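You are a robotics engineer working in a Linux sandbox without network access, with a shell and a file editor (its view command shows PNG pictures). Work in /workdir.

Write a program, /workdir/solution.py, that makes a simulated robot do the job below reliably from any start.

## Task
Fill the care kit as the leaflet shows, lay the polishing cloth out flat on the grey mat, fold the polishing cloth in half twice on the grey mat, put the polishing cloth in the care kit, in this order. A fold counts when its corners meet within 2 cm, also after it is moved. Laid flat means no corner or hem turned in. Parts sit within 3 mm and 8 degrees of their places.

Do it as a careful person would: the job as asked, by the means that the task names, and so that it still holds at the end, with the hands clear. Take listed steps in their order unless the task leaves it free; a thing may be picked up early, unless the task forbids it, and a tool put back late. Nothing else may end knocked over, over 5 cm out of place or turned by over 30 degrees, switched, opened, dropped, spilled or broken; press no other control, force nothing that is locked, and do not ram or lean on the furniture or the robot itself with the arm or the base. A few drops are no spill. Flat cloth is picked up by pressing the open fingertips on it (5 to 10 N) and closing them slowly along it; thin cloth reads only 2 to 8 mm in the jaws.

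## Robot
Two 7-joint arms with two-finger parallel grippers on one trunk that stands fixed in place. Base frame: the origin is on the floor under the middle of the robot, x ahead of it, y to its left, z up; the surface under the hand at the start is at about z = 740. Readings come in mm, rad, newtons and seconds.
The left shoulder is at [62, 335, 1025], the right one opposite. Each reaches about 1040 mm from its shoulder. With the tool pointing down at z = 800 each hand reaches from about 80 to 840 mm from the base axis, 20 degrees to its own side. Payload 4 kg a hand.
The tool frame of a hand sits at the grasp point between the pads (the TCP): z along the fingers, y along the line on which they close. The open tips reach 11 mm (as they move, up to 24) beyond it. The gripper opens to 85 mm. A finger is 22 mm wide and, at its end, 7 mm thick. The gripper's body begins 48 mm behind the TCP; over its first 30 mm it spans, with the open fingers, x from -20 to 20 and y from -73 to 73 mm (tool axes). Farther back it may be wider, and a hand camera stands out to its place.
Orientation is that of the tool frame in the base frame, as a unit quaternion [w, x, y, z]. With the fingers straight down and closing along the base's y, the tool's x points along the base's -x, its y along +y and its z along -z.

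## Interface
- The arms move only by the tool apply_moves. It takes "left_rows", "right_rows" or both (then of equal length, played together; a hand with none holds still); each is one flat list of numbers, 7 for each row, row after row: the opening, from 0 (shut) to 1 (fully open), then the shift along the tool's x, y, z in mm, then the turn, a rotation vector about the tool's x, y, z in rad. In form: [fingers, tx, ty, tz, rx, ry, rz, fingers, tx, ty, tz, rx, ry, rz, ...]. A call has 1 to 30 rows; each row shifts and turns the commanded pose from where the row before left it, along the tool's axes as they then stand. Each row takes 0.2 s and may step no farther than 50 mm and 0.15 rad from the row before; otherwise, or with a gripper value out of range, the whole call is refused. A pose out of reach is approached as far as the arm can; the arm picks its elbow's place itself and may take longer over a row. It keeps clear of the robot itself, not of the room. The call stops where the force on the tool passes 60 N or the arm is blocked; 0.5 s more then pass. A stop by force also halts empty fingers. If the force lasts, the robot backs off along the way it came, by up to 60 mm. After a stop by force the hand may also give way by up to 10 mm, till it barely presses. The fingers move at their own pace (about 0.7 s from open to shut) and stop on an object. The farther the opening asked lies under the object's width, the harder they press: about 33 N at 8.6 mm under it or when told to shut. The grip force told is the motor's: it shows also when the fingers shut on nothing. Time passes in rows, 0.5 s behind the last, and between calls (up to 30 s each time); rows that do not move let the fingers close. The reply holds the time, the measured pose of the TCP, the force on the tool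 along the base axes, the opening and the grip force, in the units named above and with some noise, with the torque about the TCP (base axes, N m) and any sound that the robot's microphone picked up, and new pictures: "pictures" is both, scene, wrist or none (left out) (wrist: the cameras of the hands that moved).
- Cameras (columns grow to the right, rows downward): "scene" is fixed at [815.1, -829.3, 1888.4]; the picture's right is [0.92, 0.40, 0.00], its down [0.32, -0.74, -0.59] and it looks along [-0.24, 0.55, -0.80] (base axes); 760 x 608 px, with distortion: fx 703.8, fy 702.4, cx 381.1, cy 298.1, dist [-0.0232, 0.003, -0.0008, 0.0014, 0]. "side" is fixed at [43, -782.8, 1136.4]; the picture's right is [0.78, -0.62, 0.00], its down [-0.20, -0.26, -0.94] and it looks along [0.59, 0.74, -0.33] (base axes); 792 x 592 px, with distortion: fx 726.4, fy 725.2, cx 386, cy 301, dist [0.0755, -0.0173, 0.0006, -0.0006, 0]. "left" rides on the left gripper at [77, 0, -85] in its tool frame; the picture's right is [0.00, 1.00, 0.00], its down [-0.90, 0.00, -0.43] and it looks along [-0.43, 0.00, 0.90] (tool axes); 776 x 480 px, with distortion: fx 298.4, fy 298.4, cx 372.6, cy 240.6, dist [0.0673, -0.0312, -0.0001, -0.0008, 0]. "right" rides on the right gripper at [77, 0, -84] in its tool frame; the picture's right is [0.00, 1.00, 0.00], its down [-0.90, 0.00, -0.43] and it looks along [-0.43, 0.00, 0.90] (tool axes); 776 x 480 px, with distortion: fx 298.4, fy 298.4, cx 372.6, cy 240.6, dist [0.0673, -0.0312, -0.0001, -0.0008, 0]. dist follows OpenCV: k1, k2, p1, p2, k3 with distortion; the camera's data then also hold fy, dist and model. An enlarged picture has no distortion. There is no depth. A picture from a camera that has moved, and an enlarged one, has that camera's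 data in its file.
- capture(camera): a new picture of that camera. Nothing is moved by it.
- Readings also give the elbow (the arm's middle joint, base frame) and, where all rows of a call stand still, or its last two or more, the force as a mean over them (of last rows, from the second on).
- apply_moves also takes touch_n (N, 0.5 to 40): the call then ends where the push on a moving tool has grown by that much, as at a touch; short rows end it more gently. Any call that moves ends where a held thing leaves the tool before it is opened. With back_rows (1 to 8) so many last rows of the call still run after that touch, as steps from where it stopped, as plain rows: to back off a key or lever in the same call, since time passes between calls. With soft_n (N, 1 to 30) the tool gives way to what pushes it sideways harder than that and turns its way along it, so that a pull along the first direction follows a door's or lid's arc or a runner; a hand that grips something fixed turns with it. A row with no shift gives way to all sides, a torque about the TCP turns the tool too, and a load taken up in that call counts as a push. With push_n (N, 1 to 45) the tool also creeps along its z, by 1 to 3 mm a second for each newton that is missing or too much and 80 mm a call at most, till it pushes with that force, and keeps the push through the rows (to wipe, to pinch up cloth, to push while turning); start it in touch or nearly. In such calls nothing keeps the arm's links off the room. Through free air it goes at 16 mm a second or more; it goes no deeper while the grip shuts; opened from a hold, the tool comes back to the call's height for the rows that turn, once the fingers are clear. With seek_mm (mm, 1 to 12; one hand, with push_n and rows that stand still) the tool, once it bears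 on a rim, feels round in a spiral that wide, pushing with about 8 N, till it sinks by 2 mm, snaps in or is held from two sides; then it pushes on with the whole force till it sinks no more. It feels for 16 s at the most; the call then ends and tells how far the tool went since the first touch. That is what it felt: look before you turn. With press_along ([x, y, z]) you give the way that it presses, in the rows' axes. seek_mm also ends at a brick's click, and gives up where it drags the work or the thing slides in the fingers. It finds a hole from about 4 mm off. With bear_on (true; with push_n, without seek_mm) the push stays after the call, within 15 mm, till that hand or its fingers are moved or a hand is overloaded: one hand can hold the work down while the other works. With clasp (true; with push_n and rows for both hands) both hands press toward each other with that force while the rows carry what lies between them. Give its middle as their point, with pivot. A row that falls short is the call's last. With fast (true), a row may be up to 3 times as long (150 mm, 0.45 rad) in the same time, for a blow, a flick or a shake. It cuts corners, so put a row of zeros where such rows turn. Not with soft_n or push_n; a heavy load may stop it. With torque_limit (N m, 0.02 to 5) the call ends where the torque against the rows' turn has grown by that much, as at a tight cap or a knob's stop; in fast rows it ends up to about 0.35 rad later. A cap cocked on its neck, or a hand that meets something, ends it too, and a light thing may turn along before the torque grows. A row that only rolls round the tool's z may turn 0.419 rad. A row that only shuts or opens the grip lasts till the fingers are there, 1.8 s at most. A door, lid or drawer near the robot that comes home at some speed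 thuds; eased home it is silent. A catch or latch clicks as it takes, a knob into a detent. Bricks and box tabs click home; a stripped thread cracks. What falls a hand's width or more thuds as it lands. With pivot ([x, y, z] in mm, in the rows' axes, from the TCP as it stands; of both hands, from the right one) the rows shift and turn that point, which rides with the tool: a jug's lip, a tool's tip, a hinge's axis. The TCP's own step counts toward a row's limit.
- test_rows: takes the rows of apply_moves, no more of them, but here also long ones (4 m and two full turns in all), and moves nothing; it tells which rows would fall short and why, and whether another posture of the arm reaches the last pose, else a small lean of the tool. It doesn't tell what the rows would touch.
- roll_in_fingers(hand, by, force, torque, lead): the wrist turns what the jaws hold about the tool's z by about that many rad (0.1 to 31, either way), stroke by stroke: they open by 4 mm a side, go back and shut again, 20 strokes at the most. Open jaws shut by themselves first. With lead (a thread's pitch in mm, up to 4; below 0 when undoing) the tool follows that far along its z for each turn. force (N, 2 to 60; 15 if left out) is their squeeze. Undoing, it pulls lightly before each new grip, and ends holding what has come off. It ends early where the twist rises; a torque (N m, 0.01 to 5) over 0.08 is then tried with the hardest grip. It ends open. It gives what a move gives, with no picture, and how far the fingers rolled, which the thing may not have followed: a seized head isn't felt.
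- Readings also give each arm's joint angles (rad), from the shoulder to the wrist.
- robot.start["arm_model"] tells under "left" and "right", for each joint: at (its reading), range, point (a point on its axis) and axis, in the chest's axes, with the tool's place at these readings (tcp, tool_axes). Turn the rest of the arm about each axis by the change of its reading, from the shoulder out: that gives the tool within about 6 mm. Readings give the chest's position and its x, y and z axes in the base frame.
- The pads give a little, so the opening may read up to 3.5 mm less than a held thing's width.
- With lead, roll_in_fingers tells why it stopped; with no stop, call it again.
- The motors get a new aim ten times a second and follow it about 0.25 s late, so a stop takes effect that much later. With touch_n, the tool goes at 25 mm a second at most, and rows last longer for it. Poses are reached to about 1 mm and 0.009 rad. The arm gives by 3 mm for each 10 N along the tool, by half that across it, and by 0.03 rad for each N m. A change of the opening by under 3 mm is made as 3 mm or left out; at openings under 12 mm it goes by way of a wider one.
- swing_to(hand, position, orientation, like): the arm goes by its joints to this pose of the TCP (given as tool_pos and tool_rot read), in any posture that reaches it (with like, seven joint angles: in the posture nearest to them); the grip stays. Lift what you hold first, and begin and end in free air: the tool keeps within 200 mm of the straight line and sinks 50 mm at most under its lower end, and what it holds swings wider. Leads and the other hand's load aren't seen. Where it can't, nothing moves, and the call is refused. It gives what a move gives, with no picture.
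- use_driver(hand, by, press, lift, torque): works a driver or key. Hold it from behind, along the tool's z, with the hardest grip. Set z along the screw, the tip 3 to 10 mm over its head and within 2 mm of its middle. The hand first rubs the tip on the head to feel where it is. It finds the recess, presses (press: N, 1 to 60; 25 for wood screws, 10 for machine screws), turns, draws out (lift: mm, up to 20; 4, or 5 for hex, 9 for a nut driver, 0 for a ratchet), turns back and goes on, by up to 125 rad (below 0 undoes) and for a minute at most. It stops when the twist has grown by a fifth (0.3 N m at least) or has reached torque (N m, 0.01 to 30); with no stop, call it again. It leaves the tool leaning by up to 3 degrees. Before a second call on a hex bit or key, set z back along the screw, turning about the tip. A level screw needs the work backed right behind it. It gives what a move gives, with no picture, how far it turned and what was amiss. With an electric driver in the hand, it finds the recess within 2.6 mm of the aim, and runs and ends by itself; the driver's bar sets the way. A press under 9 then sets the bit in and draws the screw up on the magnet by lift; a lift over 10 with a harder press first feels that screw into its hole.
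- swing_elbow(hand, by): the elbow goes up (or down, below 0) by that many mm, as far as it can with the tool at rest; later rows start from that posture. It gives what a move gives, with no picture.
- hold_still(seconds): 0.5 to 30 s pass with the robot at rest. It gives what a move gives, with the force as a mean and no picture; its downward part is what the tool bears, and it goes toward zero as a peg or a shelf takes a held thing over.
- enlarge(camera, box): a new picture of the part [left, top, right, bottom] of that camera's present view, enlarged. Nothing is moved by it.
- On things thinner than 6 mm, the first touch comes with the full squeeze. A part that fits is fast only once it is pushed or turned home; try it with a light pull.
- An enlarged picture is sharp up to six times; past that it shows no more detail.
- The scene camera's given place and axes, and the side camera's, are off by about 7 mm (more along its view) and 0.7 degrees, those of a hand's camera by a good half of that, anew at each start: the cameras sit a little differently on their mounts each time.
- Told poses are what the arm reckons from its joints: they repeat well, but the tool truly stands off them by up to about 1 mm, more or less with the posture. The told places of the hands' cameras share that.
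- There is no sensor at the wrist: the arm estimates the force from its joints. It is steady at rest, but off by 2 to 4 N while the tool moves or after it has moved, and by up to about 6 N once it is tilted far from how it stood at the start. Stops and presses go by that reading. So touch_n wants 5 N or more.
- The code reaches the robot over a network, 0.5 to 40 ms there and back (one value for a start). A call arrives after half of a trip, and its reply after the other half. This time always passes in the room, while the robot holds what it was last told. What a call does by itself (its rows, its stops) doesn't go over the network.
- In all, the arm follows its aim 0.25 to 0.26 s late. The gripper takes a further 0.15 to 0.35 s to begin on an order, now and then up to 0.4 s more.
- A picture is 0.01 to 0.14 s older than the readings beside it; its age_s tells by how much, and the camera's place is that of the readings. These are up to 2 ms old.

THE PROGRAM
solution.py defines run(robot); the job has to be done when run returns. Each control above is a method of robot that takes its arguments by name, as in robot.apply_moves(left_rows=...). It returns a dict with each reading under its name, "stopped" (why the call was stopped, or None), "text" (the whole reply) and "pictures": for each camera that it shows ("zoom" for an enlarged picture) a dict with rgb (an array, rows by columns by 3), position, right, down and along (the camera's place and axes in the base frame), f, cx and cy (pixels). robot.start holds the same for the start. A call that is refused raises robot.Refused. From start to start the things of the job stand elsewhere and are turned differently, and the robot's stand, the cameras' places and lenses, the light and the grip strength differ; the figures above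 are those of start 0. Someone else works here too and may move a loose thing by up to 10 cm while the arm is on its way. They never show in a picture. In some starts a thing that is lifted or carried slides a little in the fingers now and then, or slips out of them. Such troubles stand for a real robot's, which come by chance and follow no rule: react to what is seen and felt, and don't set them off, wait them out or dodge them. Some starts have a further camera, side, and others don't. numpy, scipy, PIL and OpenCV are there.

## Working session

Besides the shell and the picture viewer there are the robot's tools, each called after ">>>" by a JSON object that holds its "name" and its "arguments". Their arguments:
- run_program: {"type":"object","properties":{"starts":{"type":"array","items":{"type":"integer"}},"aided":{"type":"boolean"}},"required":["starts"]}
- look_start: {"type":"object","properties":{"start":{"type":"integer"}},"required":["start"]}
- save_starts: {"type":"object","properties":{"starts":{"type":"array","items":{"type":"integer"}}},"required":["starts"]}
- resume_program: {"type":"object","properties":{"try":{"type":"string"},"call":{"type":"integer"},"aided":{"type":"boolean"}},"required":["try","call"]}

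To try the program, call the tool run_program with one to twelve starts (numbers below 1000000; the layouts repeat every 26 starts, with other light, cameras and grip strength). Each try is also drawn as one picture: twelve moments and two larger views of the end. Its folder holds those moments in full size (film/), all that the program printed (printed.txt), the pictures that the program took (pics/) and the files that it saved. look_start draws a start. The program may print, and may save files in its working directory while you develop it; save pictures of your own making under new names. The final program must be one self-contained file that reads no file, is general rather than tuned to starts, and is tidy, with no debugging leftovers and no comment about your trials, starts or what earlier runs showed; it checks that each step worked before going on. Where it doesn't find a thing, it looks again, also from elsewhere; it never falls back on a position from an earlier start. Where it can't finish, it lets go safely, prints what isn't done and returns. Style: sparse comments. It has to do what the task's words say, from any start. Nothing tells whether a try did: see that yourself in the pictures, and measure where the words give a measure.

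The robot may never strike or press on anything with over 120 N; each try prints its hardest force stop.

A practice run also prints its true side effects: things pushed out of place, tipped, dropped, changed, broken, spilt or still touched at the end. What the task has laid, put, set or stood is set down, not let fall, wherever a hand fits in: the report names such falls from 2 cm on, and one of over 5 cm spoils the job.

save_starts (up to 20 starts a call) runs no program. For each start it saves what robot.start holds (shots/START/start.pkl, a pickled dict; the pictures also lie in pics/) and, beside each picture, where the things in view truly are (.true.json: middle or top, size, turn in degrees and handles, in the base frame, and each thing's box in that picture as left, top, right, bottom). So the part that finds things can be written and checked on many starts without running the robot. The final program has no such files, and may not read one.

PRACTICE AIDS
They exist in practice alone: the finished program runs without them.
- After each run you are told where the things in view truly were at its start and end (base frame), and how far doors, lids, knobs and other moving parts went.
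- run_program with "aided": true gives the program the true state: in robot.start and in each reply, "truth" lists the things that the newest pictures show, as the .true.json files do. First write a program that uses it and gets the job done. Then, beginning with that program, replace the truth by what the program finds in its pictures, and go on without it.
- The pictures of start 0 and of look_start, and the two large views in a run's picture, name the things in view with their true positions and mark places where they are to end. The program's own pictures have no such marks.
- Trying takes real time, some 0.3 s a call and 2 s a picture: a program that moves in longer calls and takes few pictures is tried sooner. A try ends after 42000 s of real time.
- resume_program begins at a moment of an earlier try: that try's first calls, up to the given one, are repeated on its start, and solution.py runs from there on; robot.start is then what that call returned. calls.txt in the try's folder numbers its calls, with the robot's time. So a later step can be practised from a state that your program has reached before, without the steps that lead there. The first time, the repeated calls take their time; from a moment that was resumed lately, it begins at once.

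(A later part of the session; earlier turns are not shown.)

View /workdir/view/z.png

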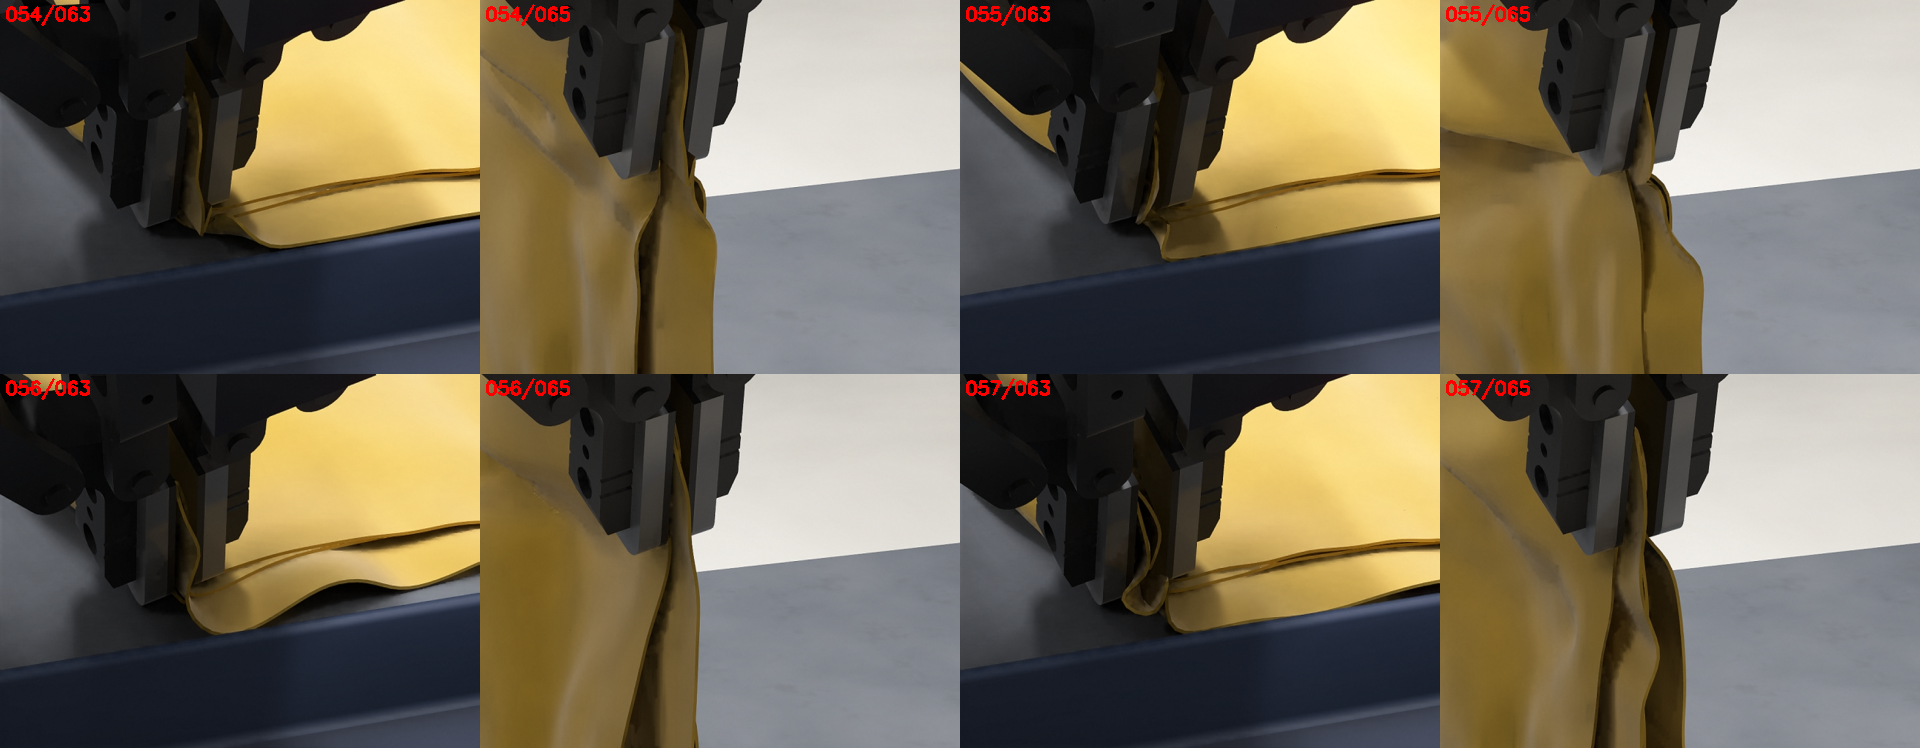

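```bash
cd /workdir; ls; wc -l src/*.py; cat src/h_cloth.py
```

```text
dev
pics
runs
shots
solution.py
src
src_v23
src_v25
src_v44
src_v49
src_v51
start0
view
   68 src/a_base.py
   88 src/b_view.py
  150 src/c_site.py
  159 src/d_part_sight.py
  103 src/e_cloth_sight.py
  175 src/f_arms.py
  305 src/g_parts.py
  422 src/h_cloth.py
   23 src/i_run.py
 1493 total
# ---------------------------------------------------------------- handling the cloth

V = dict(press=4, tail=18, inset=11, drag=70, pre=26, thick=2.4, pin=42, dx=-8, dy=10, drift=0, iron=-0.5, release=36)
LEANING, UPRIGHT = {"left": 26, "right": 22}, {"left": 44, "right": 2}


def abreast(points, azimuth, tilt=0.0, width=0.0, leans=LEANING):
    """Both hands leaning toward each other, closing along the azimuth, tilted that way too."""
    return {hand: touching(point, turn(heading(azimuth - 90), tilt) @ aim(azimuth - 90 * SIDE[hand], leans[hand]), width)
            for hand, point in points.items()}


def either_side(centre, azimuth, half):
    return {hand: centre + heading(azimuth + 90) * SIDE[hand] * half for hand in HANDS}


class Folder:
    """A fold is made by pinching both ends of its line, lifting, and drawing the hanging halves down flat."""

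    CORNER_PINCH = 38

    def __init__(self, arms, mat, kit):
        self.arms, self.mat, self.kit = arms, mat, kit
        self.chance = np.random.default_rng(0)
        self.stage, self.slants = 0, []

    def look(self, *legs, azimuth=0.0):
        back = max(-120, 510 - self.mat.x)
        above = {hand: Pose(self.mat.at(back, SIDE[hand] * 115, TABLE + 260), aim(0, 22), 85) for hand in HANDS}
        views = self.arms.look(*legs, above)
        self.arms.ease()
        return Outline(views.values(), self.mat.at(z=CLOTH + 1), azimuth)

    def on_mat(self, cloth):
        return abs(self.mat.local(cloth.points)).max() < MAT_HALF + 10

    def in_kit(self, cloth):
        x, y = self.kit.local(cloth.points).T
        return -260 < x.min() and x.max() < -INSERT_HALF[0] and abs(y).max() < INSERT_HALF[1]

    def aside(self, hand):
        return {hand: Pose(self.mat.at(-110, SIDE[hand] * 430, TABLE + 260), aim(0, 20), 85)}

    def lifted(self, height, hands=HANDS):
        return {hand: self.arms.moved(hand, UP * height) for hand in hands}

    def pinch(self, grip, width, *approach, press=3.2, pace=6):
        """Presses the open tips on the cloth and shuts them slowly; grip(height, opening) gives the poses."""
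        arms, hands = self.arms, list(grip(0, 0))
        closing = np.linspace(width, 13, int((width - 13) / pace) + 1)[1:]
        arms.go(*approach, grip(14, width))
        arms.go(*(grip(z, width) for z in (5, 0, -press, -press)), *(grip(-press, w) for w in closing), grip(-2, 0), grip(-2, 0))
        return all(arms.holds(hand) for hand in hands)

    def plough(self, pins, azimuth, widths, thickness, leans, again=False):
        """Each hand's far finger pins the cloth while its near one slides along the mat and pushes the edge up against it."""
        most = max(widths.values())

        def grip(z, w):
            poses = {}
            for hand, pin in pins.items():
                own = min(w, widths[hand])
                tilt = math.degrees(math.asin(thickness / (max(own, 14) + 6)))
                poses.update(abreast({hand: pin - heading(azimuth) * own / 2 + UP * z}, azimuth, tilt, own, leans))
            return poses

        beside = {hand: pose._replace(place=pose.place + heading(azimuth + 90) * SIDE[hand] * 30) for hand, pose in grip(110, most).items()}
        approach = [grip(2, w) for w in np.linspace(0, most, 8)] if again else [beside, grip(45, most)]
        if not self.pinch(grip, most, *approach, press=V["press"], pace=4):
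            raise Slipped("an edge was missed")

    def unpinch(self, grip, width):
        """Opens the tips on the cloth, which smooths the pleat out again."""
        openings = [0, 0, *np.linspace(0, width, int(width / 10) + 1)[1:], width, width]
        self.arms.go(*(grip(-1.4, w) for w in openings), *(grip(z, width) for z in (4, 13, 31)))

    # Laying flat

    def corner_grip(self, hand, tip, way, inset=0.0, splay=0.0):
        """Pinch point, closing direction and tool axes next to a tip, or None where the hand can't work."""
        point = tip + way * (V["tail"] + self.CORNER_PINCH / 2) - np.cross(UP, way) * SIDE[hand] * inset
        x, y = self.mat.local(point)
        azimuth = wrap(bearing(way) + (90 - splay) * SIDE[hand])
        lean = least_lean(hand, point + UP * 60, azimuth, 20 if x > 110 else 10)
        axes = aim(azimuth, lean)
        if abs(azimuth) > 80 or lean > 50 or not (-215 < x < 180 and -165 < y < 340 and in_reach(hand, touching(point, axes))):
            return None
        return point, way, axes

    def edge_grips(self, cloth, tips):
        """Grips at both ends of the rim between two tips, turned so that the wrists stay apart."""
        for splay in range(0, 35, 5):
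            grips = {hand: self.corner_grip(hand, tip.place, cloth.along(tip.index, -50 * SIDE[hand]), V["inset"], splay) for hand, tip in tips.items()}
            if all(grips.values()) and norm(np.subtract(*(point - axes[:, 2] * WRIST for point, _, axes in grips.values()))) > 145:
                return grips
        return None

    def tail_grip(self, hand, cloth):
        tip = cloth.points[cloth.extreme(90 * SIDE[hand])]
        way = cloth.points[np.linalg.norm(cloth.points - tip, axis=1) < 70].mean(0) - tip
        grip = self.corner_grip(hand, tip, unit(unit(way) - vec(0, SIDE[hand] * 0.3, 0)))
        if grip is None:
            raise Blocked("the cloth's tail is out of reach")
        return grip

    def best_edge(self, cloth, facing):
        """The two tips in reach that are most likely neighbouring corners, if possible facing that way."""
        best, tips = (4.5, None), cloth.tips()
        for right in tips:
            for left in tips:
                rim, way = len(cloth.between(right.index, left.index)), left.place - right.place
                passed = sum(tip.angle < 110 for tip in tips if 0 < (tip.index - right.index) % len(cloth.points) < rim - 1)
                doubt = (abs(rim - 290) / 25 + max(0, rim - norm(way) - 45) / 15 + abs(wrap(bearing(way) - 90 - facing)) / 40 + passed
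                         + sum(max(0, abs(tip.angle - 90) - 8) for tip in (left, right)) / 20)
                if doubt < best[0] and rim < 345 and norm(way) > 190 and self.edge_grips(cloth, {"left": left, "right": right}):
                    best = doubt, {"left": left, "right": right}
        return best[1]

    def spread(self, grips, end, drag, span=CLOTH_SIZE, length=290, ahead=1):
        """Lifts the cloth by two corners, pulls them apart and draws it down, ahead or backward, to the end."""
        arms, width = self.arms, self.CORNER_PINCH
        if not grips:
            raise Blocked("a corner is out of reach")
        half, taut = norm(grips["left"][0] - grips["right"][0]) / 2, span / 2 - V["tail"] - width
        drift = np.clip((half - taut + 3) / width, 0, 0.5)

        def grip(z, w):
            return {hand: touching(point + way * drift * (width - w) + UP * z, axes, w) for hand, (point, way, axes) in grips.items()}

        def apart(back, z, half, w=0):
            centre = end.at(-back * ahead, 0, TABLE + z)
            points, least = either_side(centre, end.yaw, half), int(np.interp(self.mat.local(centre)[0], (-130, 100), (10, 20)))
            lean = max(least_lean(hand, level(point, TABLE + max(z, 30)) + vec(10, 0, 0), end.yaw, least) for hand, point in points.items())
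            return {hand: touching(point, aim(end.yaw, lean), w) for hand, point in points.items()}

        if not self.pinch(grip, width, grip(100, width)):
            raise Slipped("a corner was missed")
        half, back, top = min(half, taut - 6), length + drag + 30, length + 30
        arms.go(self.lifted(40), apart(back - 130, top - 90, half - 4), apart(back, top, half), {**apart(back, top, half), "rows": 3}, holding=HANDS)
        self.note("hung")
        slack = arms.tension()
        while half < taut + 20 and arms.tension() - slack < 3:
            half += 2.5
            arms.go(apart(back, top, half), {**apart(back, top, half), "rows": 2}, holding=HANDS)
        self.note(f"half {half - taut} {arms.tension() - slack:.1f}")
        half -= 1.5
        arms.go(apart(length - 70 + drag, length - 70, half), apart(60 + drag / 3, 60, half), apart(-6, 20, half),
                {**apart(2, 5, half - 7), "step": 6}, step=35, holding=HANDS)
        self.unpinch(lambda z, w: apart(2 - w / 10, z, half - 7 + w / 2, w), width + 16)

    def stroke(self, strokes):
        """Draws the shut fingertips over the cloth; strokes: hand -> (start, shift, depth)."""
        axes = {hand: aim(0, max(least_lean(hand, point + UP * 30, 0, 12) for point in (start, start + shift)))
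                for hand, (start, shift, _) in strokes.items()}
        rows = 3 + int(max(norm(shift) for _, shift, _ in strokes.values()) / 10)

        def at(share, z=0):
            return {hand: touching(start + shift * share + UP * (z or -depth), axes[hand], 0) for hand, (start, shift, depth) in strokes.items()}

        self.arms.go(at(0, 70), at(0, 25), {**at(0), "step": 9}, at(0), {**at(1), "rows": rows}, at(1), {**at(1, 25), "step": 10})

    def tug(self, cloth, ahead):
        """Pulls the far (1) or near (-1) corners outward, each by what its two sides lack."""
        left, right = cloth.ends(ahead)
        across, lack = unit(left - right), max(0, CLOTH_SIZE + 1 - norm(left - right))
        out = np.cross(across, UP) * ahead
        self.stroke({hand: (corner - out * 9 - across * SIDE[hand] * 11,
                            across * SIDE[hand] * lack / 2 + out * np.clip(CLOTH_SIZE - 2 - length, 2, 24), 1.8)
                     for hand, corner, length in zip(HANDS, (left, right), cloth.lengths[[0, 2]])})

    def brush(self, cloth, corner):
        """One hand pins the cloth while the other brushes a corner outward."""
        tip, out = cloth.corners[corner], heading(cloth.azimuth + 45 + 90 * corner)
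        reach = min(35, (160 - self.mat.local(tip)[0]) / out[0]) if out[0] > 0 else 35
        self.stroke({HANDS[corner > 1]: (tip - out * 62, out * (62 + reach), -0.3), HANDS[corner < 2]: (tip - out * 280, np.zeros(3), 2.2)})

    def trail(self, hand, first, last):
        """Lets the cloth hang from one hand and draws it out across the mat, from one y to another."""
        arms, other, sense = self.arms, HANDS[hand == "left"], np.sign(last - first)

        def at(y, z, w=0):
            point = self.mat.at(-70, y + sense * w / 2, CLOTH + z)
            azimuth = bearing(point - SHOULDER[hand]) * min(1, max(z, 0) / 250)
            return {hand: touching(point, aim(azimuth, least_lean(hand, level(point, CLOTH + max(z, 40)), azimuth, 10 + int(z / 16))), w)}

        high = max(arms.goal[hand].place[2], TABLE + 200)
        arms.go({other: Pose(level(arms.goal[other].place, high))}, self.aside(other))
        arms.go({hand: Pose(level(arms.goal[hand].place, high))}, at(first + 60 * sense, 380), at(first, 445), {**at(first, 445), "rows": 3},
                *(at(first + (last - first) * s, 445 - 425 * s) for s in (0.35, 0.7, 1)), {**at(last - 7 * sense, 5), "step": 6}, step=35, holding=[hand])
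        self.unpinch(lambda z, w: at(last - 7 * sense, z, w), self.CORNER_PINCH + 8)

    def pick(self, hand, point, axes):
        def grip(z, w):
            return {hand: touching(point + UP * z, axes, w)}

        self.arms.go(self.aside(HANDS[hand == "left"]))
        if not self.pinch(grip, self.CORNER_PINCH, grip(120, self.CORNER_PINCH)):
            raise Slipped("the cloth was missed")

    def shake_out(self, cloth):
        """A trailed cloth ends in a corner, and trailed from that in the opposite one; hung between those two, it shows a third."""
        x, y = self.kit.local(cloth.centre)
        if y < 115:
            self.pick("right", self.kit.at(np.clip(x, -215, -90), np.clip(y, -55, 55), KIT_FLOOR + 3), aim(self.kit.yaw, 10))
            self.trail("right", -300, 130)
            cloth = self.look()
        if np.ptp(cloth.points[:, 1]) < 345 or len(self.slants) > 1:
            x, y = self.mat.local(cloth.inside).T
            spots = cloth.inside[(abs(x + 20) < 150) & (y > -140)]
            if not len(spots):
                raise Trouble("the cloth is out of reach")
            point = max(self.chance.choice(spots, 8), key=lambda spot: norm(spot - cloth.centre))
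            self.pick("left", point + UP, aim(0, least_lean("left", point + UP * 120, 0, 10)))
            self.trail("left", 330, -120)
            point, _, axes = self.tail_grip("left", self.look())
            self.pick("left", point, axes)
            self.trail("left", -170, 280)
            cloth = self.look()
        self.slants = [0, 0]
        diagonal = CLOTH_SIZE * 2 ** 0.5
        self.spread({hand: self.tail_grip(hand, cloth) for hand in HANDS}, Frame(*self.mat.at(-130, 55)[:2], self.mat.yaw), 10, diagonal, diagonal / 2, -1)

    def put_down(self):
        """After a mishap: lays down whatever still hangs in a hand."""
        arms = self.arms
        held = [hand for hand in HANDS if arms.goal[hand].width < 1 and arms.holds(hand)]
        arms.go({hand: Pose(width=20) for hand in HANDS if hand not in held[:1]}, {hand: Pose() for hand in HANDS})
        if held:
            self.slants = [0]
            self.trail(held[0], *{"left": (-170, 280), "right": (-300, 130)}[held[0]])
        arms.go(self.lifted(60))

    def smooth(self, cloth):
        """Works ripples and turned corners out of a cloth that lies open."""
        brushed, tugs = [], 0
        while cloth.is_open() and self.on_mat(cloth):
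            blunt = [k for k in range(4) if not cloth.is_sharp(k) and brushed.count(k) < 1 + (tugs > 0)]
            short = [k for k in range(4) if cloth.lengths[[k - 1, k]].min() < 282 and k not in brushed]
            if blunt or short and tugs > 2:
                brushed.append((blunt + short)[0])
                self.brush(cloth, brushed[-1])
            elif tugs < 4 and (cloth.lengths < (287, 292, 287, 290)).any():
                far = cloth.lengths[3] < 290 or cloth.lengths[1] >= 292 and self.mat.local(cloth.corners)[:, 0].min() < -172
                self.tug(cloth, 1 if far else -1)
                tugs += 1
            else:
                break
            cloth = self.look()
        return cloth

    def flatten(self, cloth):
        """One round. The cloth is spread by an edge: square to the mat or, to bring the next edge within reach, aslant."""
        slants = self.slants
        tips = self.best_edge(cloth, -sum(slants[-1:]))
        if not tips or len(slants) > 6:
            self.shake_out(cloth)
            return self.look()
        if norm(tips["left"].place - tips["right"].place) < 270:
            self.stroke({hand: (tip.place + tip.inward * 13, -tip.inward * V["pre"], 1.8) for hand, tip in tips.items()})
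            cloth = self.look()
            tips = {hand: min(cloth.tips(), key=lambda new: norm(new.place - tip.place + tip.inward * V["pre"])) for hand, tip in tips.items()}
        breadth = {hand: cloth.breadth(tip) for hand, tip in tips.items()}
        doubled = min(HANDS, key=breadth.get)
        aslant = slants[-1:] == [0] and (breadth[doubled] < 80 or slants[-2:] == [0, 0])
        slant = {"left": 40, "right": np.interp(self.mat.y, (20, 90), (-40, -30))}[doubled] if aslant else 0
        self.note(f"slant {slant} {breadth}")
        end = self.mat.at(-60, 30) + heading(slant) * 135 if slant else self.mat.at(118, 0)
        self.spread(self.edge_grips(cloth, tips), Frame(*end[:2], self.mat.yaw + slant), 26 if slant else V["drag"])
        slants.append(slant)
        return self.smooth(self.look())

    # Folding

    def lay(self, grip, length, lead, release=14):
        """Draws the hanging fold down; grip(distance from the end, height, share of the way) gives the poses."""
        self.arms.go(grip(length + lead, length + 6, 0), grip(length + lead * 0.55, length - 16, 0.1), grip(length - 4, length - 26, 0.2),
                     grip(length / 2 + 2, 0.43 * length, 0.55), grip(15, 10, 1), {**grip(0, 4, 1), "step": 10}, step=20, holding=HANDS)

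        def opened(back, z):
            return {hand: pose._replace(width=release) for hand, pose in grip(back, z, 1).items()}

        self.arms.go({**opened(0, 8), "rows": 3}, {**opened(-34, 24), "step": 12}, opened(-20, 120))

    def lay_square(self, end, azimuth, half, length, lead, most_tilt, clearance):
        way = heading(azimuth)

        def tilts(centre):
            return [tilt for tilt in range(0, 56, 2) if all(
                in_reach(*item) for item in abreast(either_side(centre, azimuth, half), azimuth, tilt).items())] or [30]

        first = min(tilts(end + way * (length + lead) + UP * (length + clearance)))
        last = min(most_tilt, max(tilts(end - way * 34 + UP * 20)))

        def grip(back, z, share):
            return abreast(either_side(end + way * back + UP * z, azimuth, half), azimuth, first + (last - first) * share)

        self.arms.go(grip(length + lead, length + clearance, 0), step=30, holding=HANDS)
        self.lay(grip, length, lead, V["release"])

    def fold_once(self, cloth, width=42):
        """Gives the outline of the strip."""
        arms, mat = self.arms, self.mat
        near, far = cloth.middle(1), cloth.middle(3)
        way = unit(far - near)
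        points = {"left": far - way * 13, "right": near + way * 13}
        lean = least_lean("left", points["left"] + UP * 100, bearing(way), 10)
        leans = {"left": lean, "right": max(5, lean - 22)}

        def grip(z, w):
            return {hand: touching(points[hand] + UP * z, aim(bearing(way), leans[hand]), w) for hand in HANDS}

        beside = {hand: pose._replace(place=pose.place + vec(0, SIDE[hand] * 100, 0)) for hand, pose in grip(140, width).items()}
        if not self.pinch(grip, width, beside, grip(60, width)):
            raise Slipped("an edge was missed")
        half, drag = min(137.5, norm(points["left"] - points["right"]) / 2 + 3), np.interp(mat.x, (565, 615), (-79, -70))
        end = vec(mat.x - np.interp(mat.x, (565, 615), (30, 43)), np.clip(70, mat.y - 5, mat.y + 120), CLOTH)
        tilts = {"left": (25, 42), "right": (0, 32)}

        def hang(back, z, share):
            return {hand: touching(point, turn(heading(drag - 90), np.interp(share, (0, 1), tilts[hand])) @ aim(drag + 90, leans[hand]))
                    for hand, point in either_side(end + heading(drag) * back + UP * z, drag, half).items()}

        arms.go(self.lifted(110), hang(182, 150, 0), step=35, holding=HANDS)
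        self.lay(hang, 132, 50)
        return self.look({hand: arms.moved(hand, vec(0, SIDE[hand] * 80, 40)) for hand in HANDS}, azimuth=drag + 90)

    def fold_twice(self, strip):
        """Draws the strip within reach and lays its near end on the far one; gives the outline of the square."""
        arms, mat, deep = self.arms, self.mat, {"left": 34, "right": 46}
        point, along = strip.line(2)
        frame = Frame(*point[:2], bearing(along))
        x, y = frame.local(strip.points).T
        close = y[x < x.min() + 40]
        lanes = {"left": close.max() - 17, "right": close.min() + 14}
        pins = {hand: frame.at(x[abs(y - lanes[hand]) < 8].min() + deep[hand], lanes[hand]) for hand in HANDS}
        bare = Chart(frame.at(x[y < close.min() + 40].min() + 15, close.min() + 20), (8, 12), 1.0, frame.yaw)
        for attempt in range(3):
            self.plough(pins, frame.yaw, {hand: deep[hand] + 12 for hand in HANDS}, V["thick"] + attempt, UPRIGHT, attempt > 0)
            left_behind = cloth_mask(arms.look({"right": Pose()}, free=False).values(), bare).mean()
            self.note(f"bare {left_behind:.2f}")
            if left_behind < 0.4:
                break
        views = arms.look({hand: arms.moved(hand, UP * 50 + along * 15) for hand in HANDS}, step=15, holding=HANDS, free=False)
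        beneath = Chart(frame.at(x[y < close.min() + 60].min() + 26, close.min() + 45), (10, 35), 1.0, frame.yaw)
        self.note(f"beneath {cloth_mask(views.values(), beneath).mean():.2f}")

        end = Frame(min(675, mat.x + 60), np.clip(-10, mat.y - 105, mat.y + 105) - 75, 0)

        def at(x, z, share, width=0, ahead=0):
            """Both hands; with the whole share of the way gone, the held end is due at x."""
            points = {hand: end.at(x + ahead - (deep[hand] - 3 * (hand == "left")) * share, lanes[hand] - close.min(), CLOTH + z) for hand in HANDS}
            return abreast(points, end.yaw, 0, width, UPRIGHT)

        views = arms.look(at(-255, 75, -0.4), at(-205, 100, -0.2), at(-150, 112, 0), step=20, holding=HANDS, free=False)
        chart = Chart(end.at(0, 75, CLOTH + 1), (110, 150), 1.0)
        points = chart.points[cloth_mask(views.values(), chart) > 0]
        if not len(points):
            raise Slipped("the strip's far end is not to be seen")
        tips = [points[np.argmax(points @ heading(SIDE[hand] * 45))] for hand in HANDS]
        end = Frame(*tips[1][:2], bearing(tips[0] - tips[1]) - 90)
        x, y = end.local(points).T
        end = Frame(*end.at(x[y < 30].max() - 3 + V["dx"], y[x > -30].min() + V["dy"])[:2], end.yaw)
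        self.note(f"tail {np.round(end)}")
        arms.go(at(-68, 60, 0.6), at(-15, 20, 1), {**at(0, 7, 1), "step": 8}, step=20, holding=HANDS)

        # The near fingers then pin the fold while the far ones slide on, which irons out the end that was pushed up.
        def opened(x, z, width):
            return at(x, z, 1, width, width / 2)

        arms.go(*(opened(-w / 8, 7, w) for w in (0, 14, 28, 42, 56, 56, 56, 56)), {**opened(-7, 62, 56), "step": 20}, opened(-7, 62, 56))
        arms.go({**opened(-22, 62, 0), "rows": 3}, {**opened(-22, 62, 0), "rows": 3}, opened(-22, 20, 0), {**opened(-22, V["iron"], 0), "step": 8})
        arms.go(*(opened(-22, V["iron"], w) for w in (*range(0, 86, 5), 85, 85)))
        self.note("ironed")
        return self.look({**opened(-22, 25, 85), "step": 10}, opened(-22, 90, 85), azimuth=end.yaw)

    def note(self, tag):
        pass

    def look_in_kit(self):
        arms = self.arms
        views = [arms.look({**self.aside("left"), "right": Pose(self.kit.at(-190, y, TABLE + 220), aim(self.kit.yaw, 25), 85)})["right"] for y in (70, -70)]
        self.kit = track_kit(views, self.kit, []) or self.kit
        return views

    def stow(self, square, half=56):
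        """Hangs the square from its folded edge, which holds all layers, and draws it down into the kit."""
        arms, pin = self.arms, V["pin"]
        self.look_in_kit()
        point, across = square.line(1)
        frame = Frame(*point[:2], bearing(across) + 90)
        x, y = frame.local(square.points).T
        centre = (y[x < pin].min() + y[x < pin].max()) / 2
        self.plough(either_side(frame.at(pin, centre), frame.yaw, half), frame.yaw, dict.fromkeys(HANDS, pin + 14), 2.0, LEANING)
        length = CLOTH_SIZE / 2 - pin
        arms.go({hand: arms.moved(hand, heading(frame.yaw) * 40 + UP * (length + 42)) for hand in HANDS}, step=30, holding=HANDS)
        self.note("hang")
        self.lay_square(self.kit.at(-192, 0, KIT_FLOOR + 1), self.kit.yaw, half, length, 30, 28, 45)
        arms.go(self.lifted(60))
        return Outline(self.look_in_kit(), self.kit.at(-150, 0, KIT_FLOOR + 2), self.kit.yaw)

    def reached(self, stage, cloth):
        """The cloth is as it should be after that many steps."""
        shape = (None, cloth.is_flat, cloth.is_strip, cloth.is_square, cloth.is_square)[stage]
        return stage == 0 or shape() and (self.in_kit if stage == 4 else self.on_mat)(cloth)

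    def put_away(self):
        """Takes the steps in turn; one that fails is tried again or, if it has spoilt the shape, all are."""
        steps, cloth = (self.flatten, self.fold_once, self.fold_twice, self.stow), self.look()
        for _ in range(60):
            try:
                cloth = steps[self.stage](cloth)
            except (Slipped, Blocked):
                self.put_down()
                cloth = self.look(azimuth=cloth.azimuth * (self.stage > 0))
            if self.reached(self.stage + 1, cloth):
                self.stage, self.slants = self.stage + 1, []
            elif not self.reached(self.stage, cloth):
                self.stage = 0
            if self.stage == len(steps):
                return
        raise Trouble("the cloth would not take its shape")
```

```bash
cd /workdir; cat src/a_base.py src/b_view.py src/c_site.py
```

```text
"""Fill the care kit, spread the polishing cloth, fold it twice and lay it in the kit."""
import contextlib
import math
import re
from collections import namedtuple

import cv2
import numpy as np
from scipy import ndimage
from scipy.optimize import least_squares, minimize
from scipy.spatial.transform import Rotation

HANDS = ("left", "right")
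SIDE = {"left": 1, "right": -1}
TABLE = 740.0
UP = np.array([0.0, 0.0, 1.0])


class Trouble(Exception):
    """A step that could not be done."""


def vec(*values):
    return np.array(values, float)


def norm(v):
    return float(np.linalg.norm(v))


def unit(v):
    return v / max(norm(v), 1e-9)


def level(p, z=0.0):
    return vec(p[0], p[1], z)


def heading(degrees):
    return vec(math.cos(math.radians(degrees)), math.sin(math.radians(degrees)), 0)


def bearing(v):
    return math.degrees(math.atan2(v[1], v[0]))


def wrap(angle, period=360):
    return (angle + period / 2) % period - period / 2


def turn(axis, degrees):
    return Rotation.from_rotvec(unit(axis) * math.radians(degrees)).as_matrix()


def aim(azimuth=0.0, lean=0.0):
    """Tool axes with the camera on the azimuth side and the fingers leaning that way."""
    return Rotation.from_euler("ZY", [azimuth, -lean], degrees=True).as_matrix() @ np.diag([1.0, -1.0, -1.0])


def tip_length(width):
    return math.sqrt(57.15 ** 2 - (width / 2 - 6) ** 2) - 32.83


def circle(count):
    angles = np.arange(count) * 2 * math.pi / count
    return np.stack([np.cos(angles), np.sin(angles), np.zeros(count)], 1)


# ---------------------------------------------------------------- pictures

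class View:
    """A picture with its camera; `mount` is the camera's (shared, refined) mounting error."""

    def __init__(self, picture, mount, tool=None):
        self.rgb = np.asarray(picture["rgb"], np.float32)
        self.focal = vec(picture["f"], picture.get("fy", picture["f"]))
        self.centre = vec(picture["cx"], picture["cy"])
        self.dist = vec(*picture.get("dist", [0] * 5))
        self.told_place = vec(*picture["position"])
        self.told_axes = np.array([picture[k] for k in ("right", "down", "along")], float).T
        self.mount = mount
        self.clear = np.ones(self.rgb.shape[:2], np.float32)
        if tool is not None:
            self.hide_hand(*tool)

    def pose(self, mount=None):
        mount = self.mount if mount is None else mount
        return (self.told_place + self.told_axes @ mount[:3],
                self.told_axes @ Rotation.from_rotvec(mount[3:] / 300).as_matrix())

    def distort(self, x, y):
        k1, k2, p1, p2, k3 = self.dist
        r2 = np.minimum(x * x + y * y, 2.6)
        gain = 1 + r2 * (k1 + r2 * (k2 + r2 * k3))
        return (x * gain + 2 * p1 * x * y + p2 * (r2 + 2 * x * x),
                y * gain + p1 * (r2 + 2 * y * y) + 2 * p2 * x * y)

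    def project(self, points):
        place, axes = self.pose()
        q = (points - place) @ axes
        depth = np.maximum(q[..., 2], 1.0)
        x, y = np.clip(q[..., 0] / depth, -20, 20), np.clip(q[..., 1] / depth, -20, 20)
        return np.stack(self.distort(x, y), -1) * self.focal + self.centre

    def rays(self, pixels):
        seen = (pixels - self.centre) / self.focal
        ideal = seen.copy()
        for _ in range(12):
            ideal += seen - np.stack(self.distort(ideal[..., 0], ideal[..., 1]), -1)
        return np.concatenate([ideal, np.ones_like(ideal[..., :1])], -1)

    def hit(self, rays, z, mount=None):
        place, axes = self.pose(mount)
        way = rays @ axes.T
        return place + way * ((z - place[2]) / np.minimum(way[..., 2], -1e-3))[..., None]

    def pixel_size(self, points):
        place, axes = self.pose()
        return (points - place) @ axes[:, 2] / self.focal[0]

    def sample(self, image, points):
        """Values of an image of this view at a 2-D array of points in the room."""
        uv = self.project(points).astype(np.float32)
        return cv2.remap(image, uv[..., 0], uv[..., 1], cv2.INTER_LINEAR, borderValue=0)

    def hide(self, corners):
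        outline = cv2.convexHull(np.clip(self.project(corners), -3000, 3000).astype(np.int32))
        cv2.fillConvexPoly(self.clear, outline, 0.0)

    def hide_hand(self, place, axes, width):
        tip, half = tip_length(width), width / 2
        boxes = [(22, -45, 45, -75, -50)]
        for s in (1, -1):
            boxes += [(13, s * (half - 1.5), s * (half + 10), tip - 42, tip + 1.5),
                      (16, s * (half - 1.5), s * (half + 20), tip - 62, tip - 36),
                      (18, s * max(half - 18, 0), s * (half + 30), -75, tip - 54)]
        for x, y0, y1, z0, z1 in boxes:
            self.hide(place + np.array([[a, b, c] for a in (-x, x) for b in (y0, y1) for c in (z0, z1)]) @ axes.T)


class Chart:
    """A level grid of points; rows run along `yaw`, columns to the left of it."""

    def __init__(self, centre, half, cell, yaw=0.0):
        self.cell, self.ahead, self.left = cell, heading(yaw), heading(yaw + 90)
        self.origin = centre - self.ahead * half[0] - self.left * half[1]
        self.points = self.place(*np.mgrid[:int(2 * half[0] / cell) + 1, :int(2 * half[1] / cell) + 1])

    def place(self, row, col):
        return self.origin + self.cell * (np.multiply.outer(row, self.ahead) + np.multiply.outer(col, self.left))


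def peak(image):
    return np.unravel_index(np.argmax(image), image.shape)


# ---------------------------------------------------------------- mat, kit, calibration

MAT_HALF = 200.0
INSERT_TOP, INSERT_HALF = TABLE + 20, (38.0, 108.0)
KIT_FLOOR, KIT_RIM = TABLE + 5, TABLE + 26
SOCKETS = np.array([[0, 81.5, 14.5], [0, 25.7, 22.5], [0, -34.0, 16.5], [0, -83.8, 9.5]])   # x, y, radius


class Frame(namedtuple("Frame", "x y yaw")):
    """A level frame on the table."""

    def at(self, x=0.0, y=0.0, z=TABLE):
        return vec(self.x, self.y, z) + heading(self.yaw) * x + heading(self.yaw + 90) * y

    def local(self, points):
        d = points - vec(self.x, self.y, 0)
        return np.stack([d @ heading(self.yaw), d @ heading(self.yaw + 90)], -1)


def find_mat(views):
    """The grey square: the place where all sides step up to the brighter table."""
    best, n = (0, None), 100
    for yaw in range(-20, 21, 2):
        chart = Chart(vec(640, 0, TABLE), (480, 560), MAT_HALF * 2 / n, yaw)
        score = 0
        for view in views:
            tone = np.log(view.sample(view.rgb.max(2), chart.points) + 10)
            clear = cv2.erode(view.sample(view.clear, chart.points), np.ones((5, 5))) > 0.99
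            for axis in (0, 1):
                step = (np.roll(tone, -2, axis) - np.roll(tone, 2, axis)) * clear
                down, up = (ndimage.uniform_filter1d(1.0 * ((s > 0.18) & (s < 0.8)), n - 6, 1 - axis) for s in (-step, step))
                score += np.roll(down, n // 2, axis) + np.roll(up, -n // 2, axis) * (0.4, 1)[axis]
        score = ndimage.gaussian_filter(score, 2.5)
        score = score[n // 2:-n // 2, n // 2:-n // 2] / len(views)
        if score.max() > best[0]:
            row, col = peak(score)
            best = score.max(), Frame(*chart.place(row + n // 2, col + n // 2)[:2], yaw)
    return best[1] if best[0] > 0.7 else None


def find_kit(view, near, half, yaws=range(-30, 31, 5), empty=range(4)):
    """The light insert with its dark, empty sockets in the dark tray."""
    cell = 2.0
    x, y = np.mgrid[-90:INSERT_HALF[0] + 25:cell, -INSERT_HALF[1] - 24:INSERT_HALF[1] + 25:cell]
    model = np.float32((abs(x) < INSERT_HALF[0]) & (abs(y) < INSERT_HALF[1]))
    model[(x > INSERT_HALF[0] + 6) | (abs(y) > INSERT_HALF[1] + 6)] = 0.7
    for i, (sx, sy, radius) in enumerate(SOCKETS):
        model[np.hypot(x - sx, y - sy) < radius] = 0 if i in empty else 0.4
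    model = cv2.GaussianBlur(model, (0, 0), 1)
    layers, best = np.dstack([view.rgb[..., :2].min(2), view.clear]), (0, None)
    for yaw in yaws:
        chart = Chart(level(near, INSERT_TOP), (half[0] + 90, half[1] + 132), cell, yaw)
        tone, clear = np.moveaxis(view.sample(layers, chart.points), 2, 0)
        tone = np.where(clear > 0.99, tone, np.float32(0.7 * layers[..., 0].mean()))
        score = cv2.matchTemplate(tone + np.float32(np.indices(tone.shape).sum(0) % 2), model, cv2.TM_CCOEFF_NORMED)
        if score.max() > best[0]:
            row, col = peak(score)
            best = score.max(), Frame(*chart.place(row - x[0, 0] / cell, col - y[0, 0] / cell)[:2], yaw)
    return best[1] if best[0] > 0.55 else None


def mat_outline():
    """Edge points with their normals, which point to the brighter side; the leaflet may hide the far edge."""
    along = np.arange(-175, 176, 10.0)[:, None]
    normals = np.repeat(circle(4)[1:], len(along), 0)
    return normals * MAT_HALF + np.tile(along, (3, 1)) * np.cross(UP, normals) + UP * TABLE, normals


def kit_outline(empty=range(4)):
    along = np.arange(-95, 96, 6.0)[:, None] * vec(0, 1, 0)
    points, normals = [along + vec(-INSERT_HALF[0], 0, 0)], [np.tile(vec(1, 0, 0), (len(along), 1))]
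    for x, y, radius in SOCKETS[list(empty)]:
        normals.append(circle(int(radius * 1.6)))
        points.append(vec(x, y, 0) + normals[-1] * radius)
    return np.vstack(points) + UP * INSERT_TOP, np.vstack(normals)


def trace_edges(view, frame, outline, span):
    """Looks for the dark-to-bright step along each normal; gives the rays to those found."""
    axes = turn(UP, frame.yaw)
    points, normals = outline[0] @ axes.T + frame.at(z=0), outline[1] @ axes.T
    size = view.pixel_size(points)
    pitch = np.maximum(size / 2, span / 24)
    steps = np.arange(-30, 31)
    line = points[:, None] + normals[:, None] * (pitch[:, None] * steps)[..., None]
    tone = view.sample(view.rgb[..., 0], line)
    slope = ndimage.gaussian_filter1d(tone, 1.6, axis=1, order=1)
    reach = np.ceil(span / pitch)[:, None]
    k = np.argmax(np.where(abs(steps) <= reach, slope, -1e3), 1)
    rows = np.arange(len(k))
    a, b, c = (slope[rows, k + i] for i in (-1, 0, 1))
    dark, bright = tone[rows, k - 4], tone[rows, k + 4]
    clear = np.where(abs(steps) <= reach + 4, view.sample(view.clear, line), 1).min(1) > 0.99
    good = clear & (size > 0) & (b > a) & (b >= c) & (bright > 1.2 * dark + 5)
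    offset = (steps[k] + (a - c) / np.minimum(2 * (a - 2 * b + c), -1e-6)) * pitch
    found = points + normals * offset[:, None]
    return view.rays(view.project(found[good])), outline[0][good], outline[1][good], size[good]


def edge_errors(view, frame, edges, mount=None):
    rays, points, normals, size = edges
    seen = frame.local(view.hit(rays, points[:, 2], mount))
    return ((seen - points[:, :2]) * normals[:, :2]).sum(1) / size


def calibrate(views, mounts, mat, kit):
    """Fits the mat, the kit and both hand cameras' mounting errors to the edges in all views."""
    outlines = mat_outline(), kit_outline()
    x = vec(*mounts["left"], *mounts["right"], *mat, *kit, 0, 0)
    for spans in ((26, 10), (14, 7), (8, 5), (4, 2.5), (3, 2)):
        frames = Frame(*x[12:15]), Frame(*x[15:18])
        traces = [(HANDS.index(hand), view, i, trace_edges(view, frames[i], outlines[i], spans[i]))
                  for hand, view in views for i in (0, 1)]

        def errors(x):
            found = [edge_errors(view, Frame(*x[12 + 3 * i:15 + 3 * i]), edges, x[6 * h:6 * h + 6]) - x[18 + i] * (spans[0] < 5)
                     for h, view, i, edges in traces]
            return np.concatenate(found + [x[:12] / 6, x[18:]])

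        fit = least_squares(errors, x, loss="cauchy", f_scale=spans[0] / 9, max_nfev=30)
        x = fit.x
        mounts["left"][:], mounts["right"][:] = x[:6], x[6:12]
    return Frame(*x[12:15]), Frame(*x[15:18]), float(np.median(abs(fit.fun)))


def fit_kit(views, guess, empty):
    """The kit's frame near the guess, or None if the insert's edge and the empty sockets are not there."""
    outline, kit = kit_outline(empty), guess
    for span in (7, 3, 2):
        traces = [(view, trace_edges(view, kit, outline, span)) for view in views]

        def errors(x):
            return np.concatenate([edge_errors(view, Frame(*x), edges) for view, edges in traces] + [(x - guess) / 4])

        kit = Frame(*least_squares(errors, vec(*kit), loss="cauchy", f_scale=span / 3).x)
    found = np.concatenate([edges[2] for _, edges in traces])
    across = abs(outline[1][:, 1]) > 0.5
    return kit if len(found) > 20 and (abs(found[:, 1]) > 0.5).sum() >= 0.4 * across.sum() else None


def track_kit(views, kit, empty):
    """The kit is loose, so it is sought anew if it is not where it was."""
    found = fit_kit(views, kit, empty) if len(empty) else None
    for view in views:
        if found is None:
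            guess = find_kit(view, kit.at(), (130, 130), kit.yaw + np.arange(-24, 25, 4), empty)
            found = guess and fit_kit(views, guess, empty)
    return found
```

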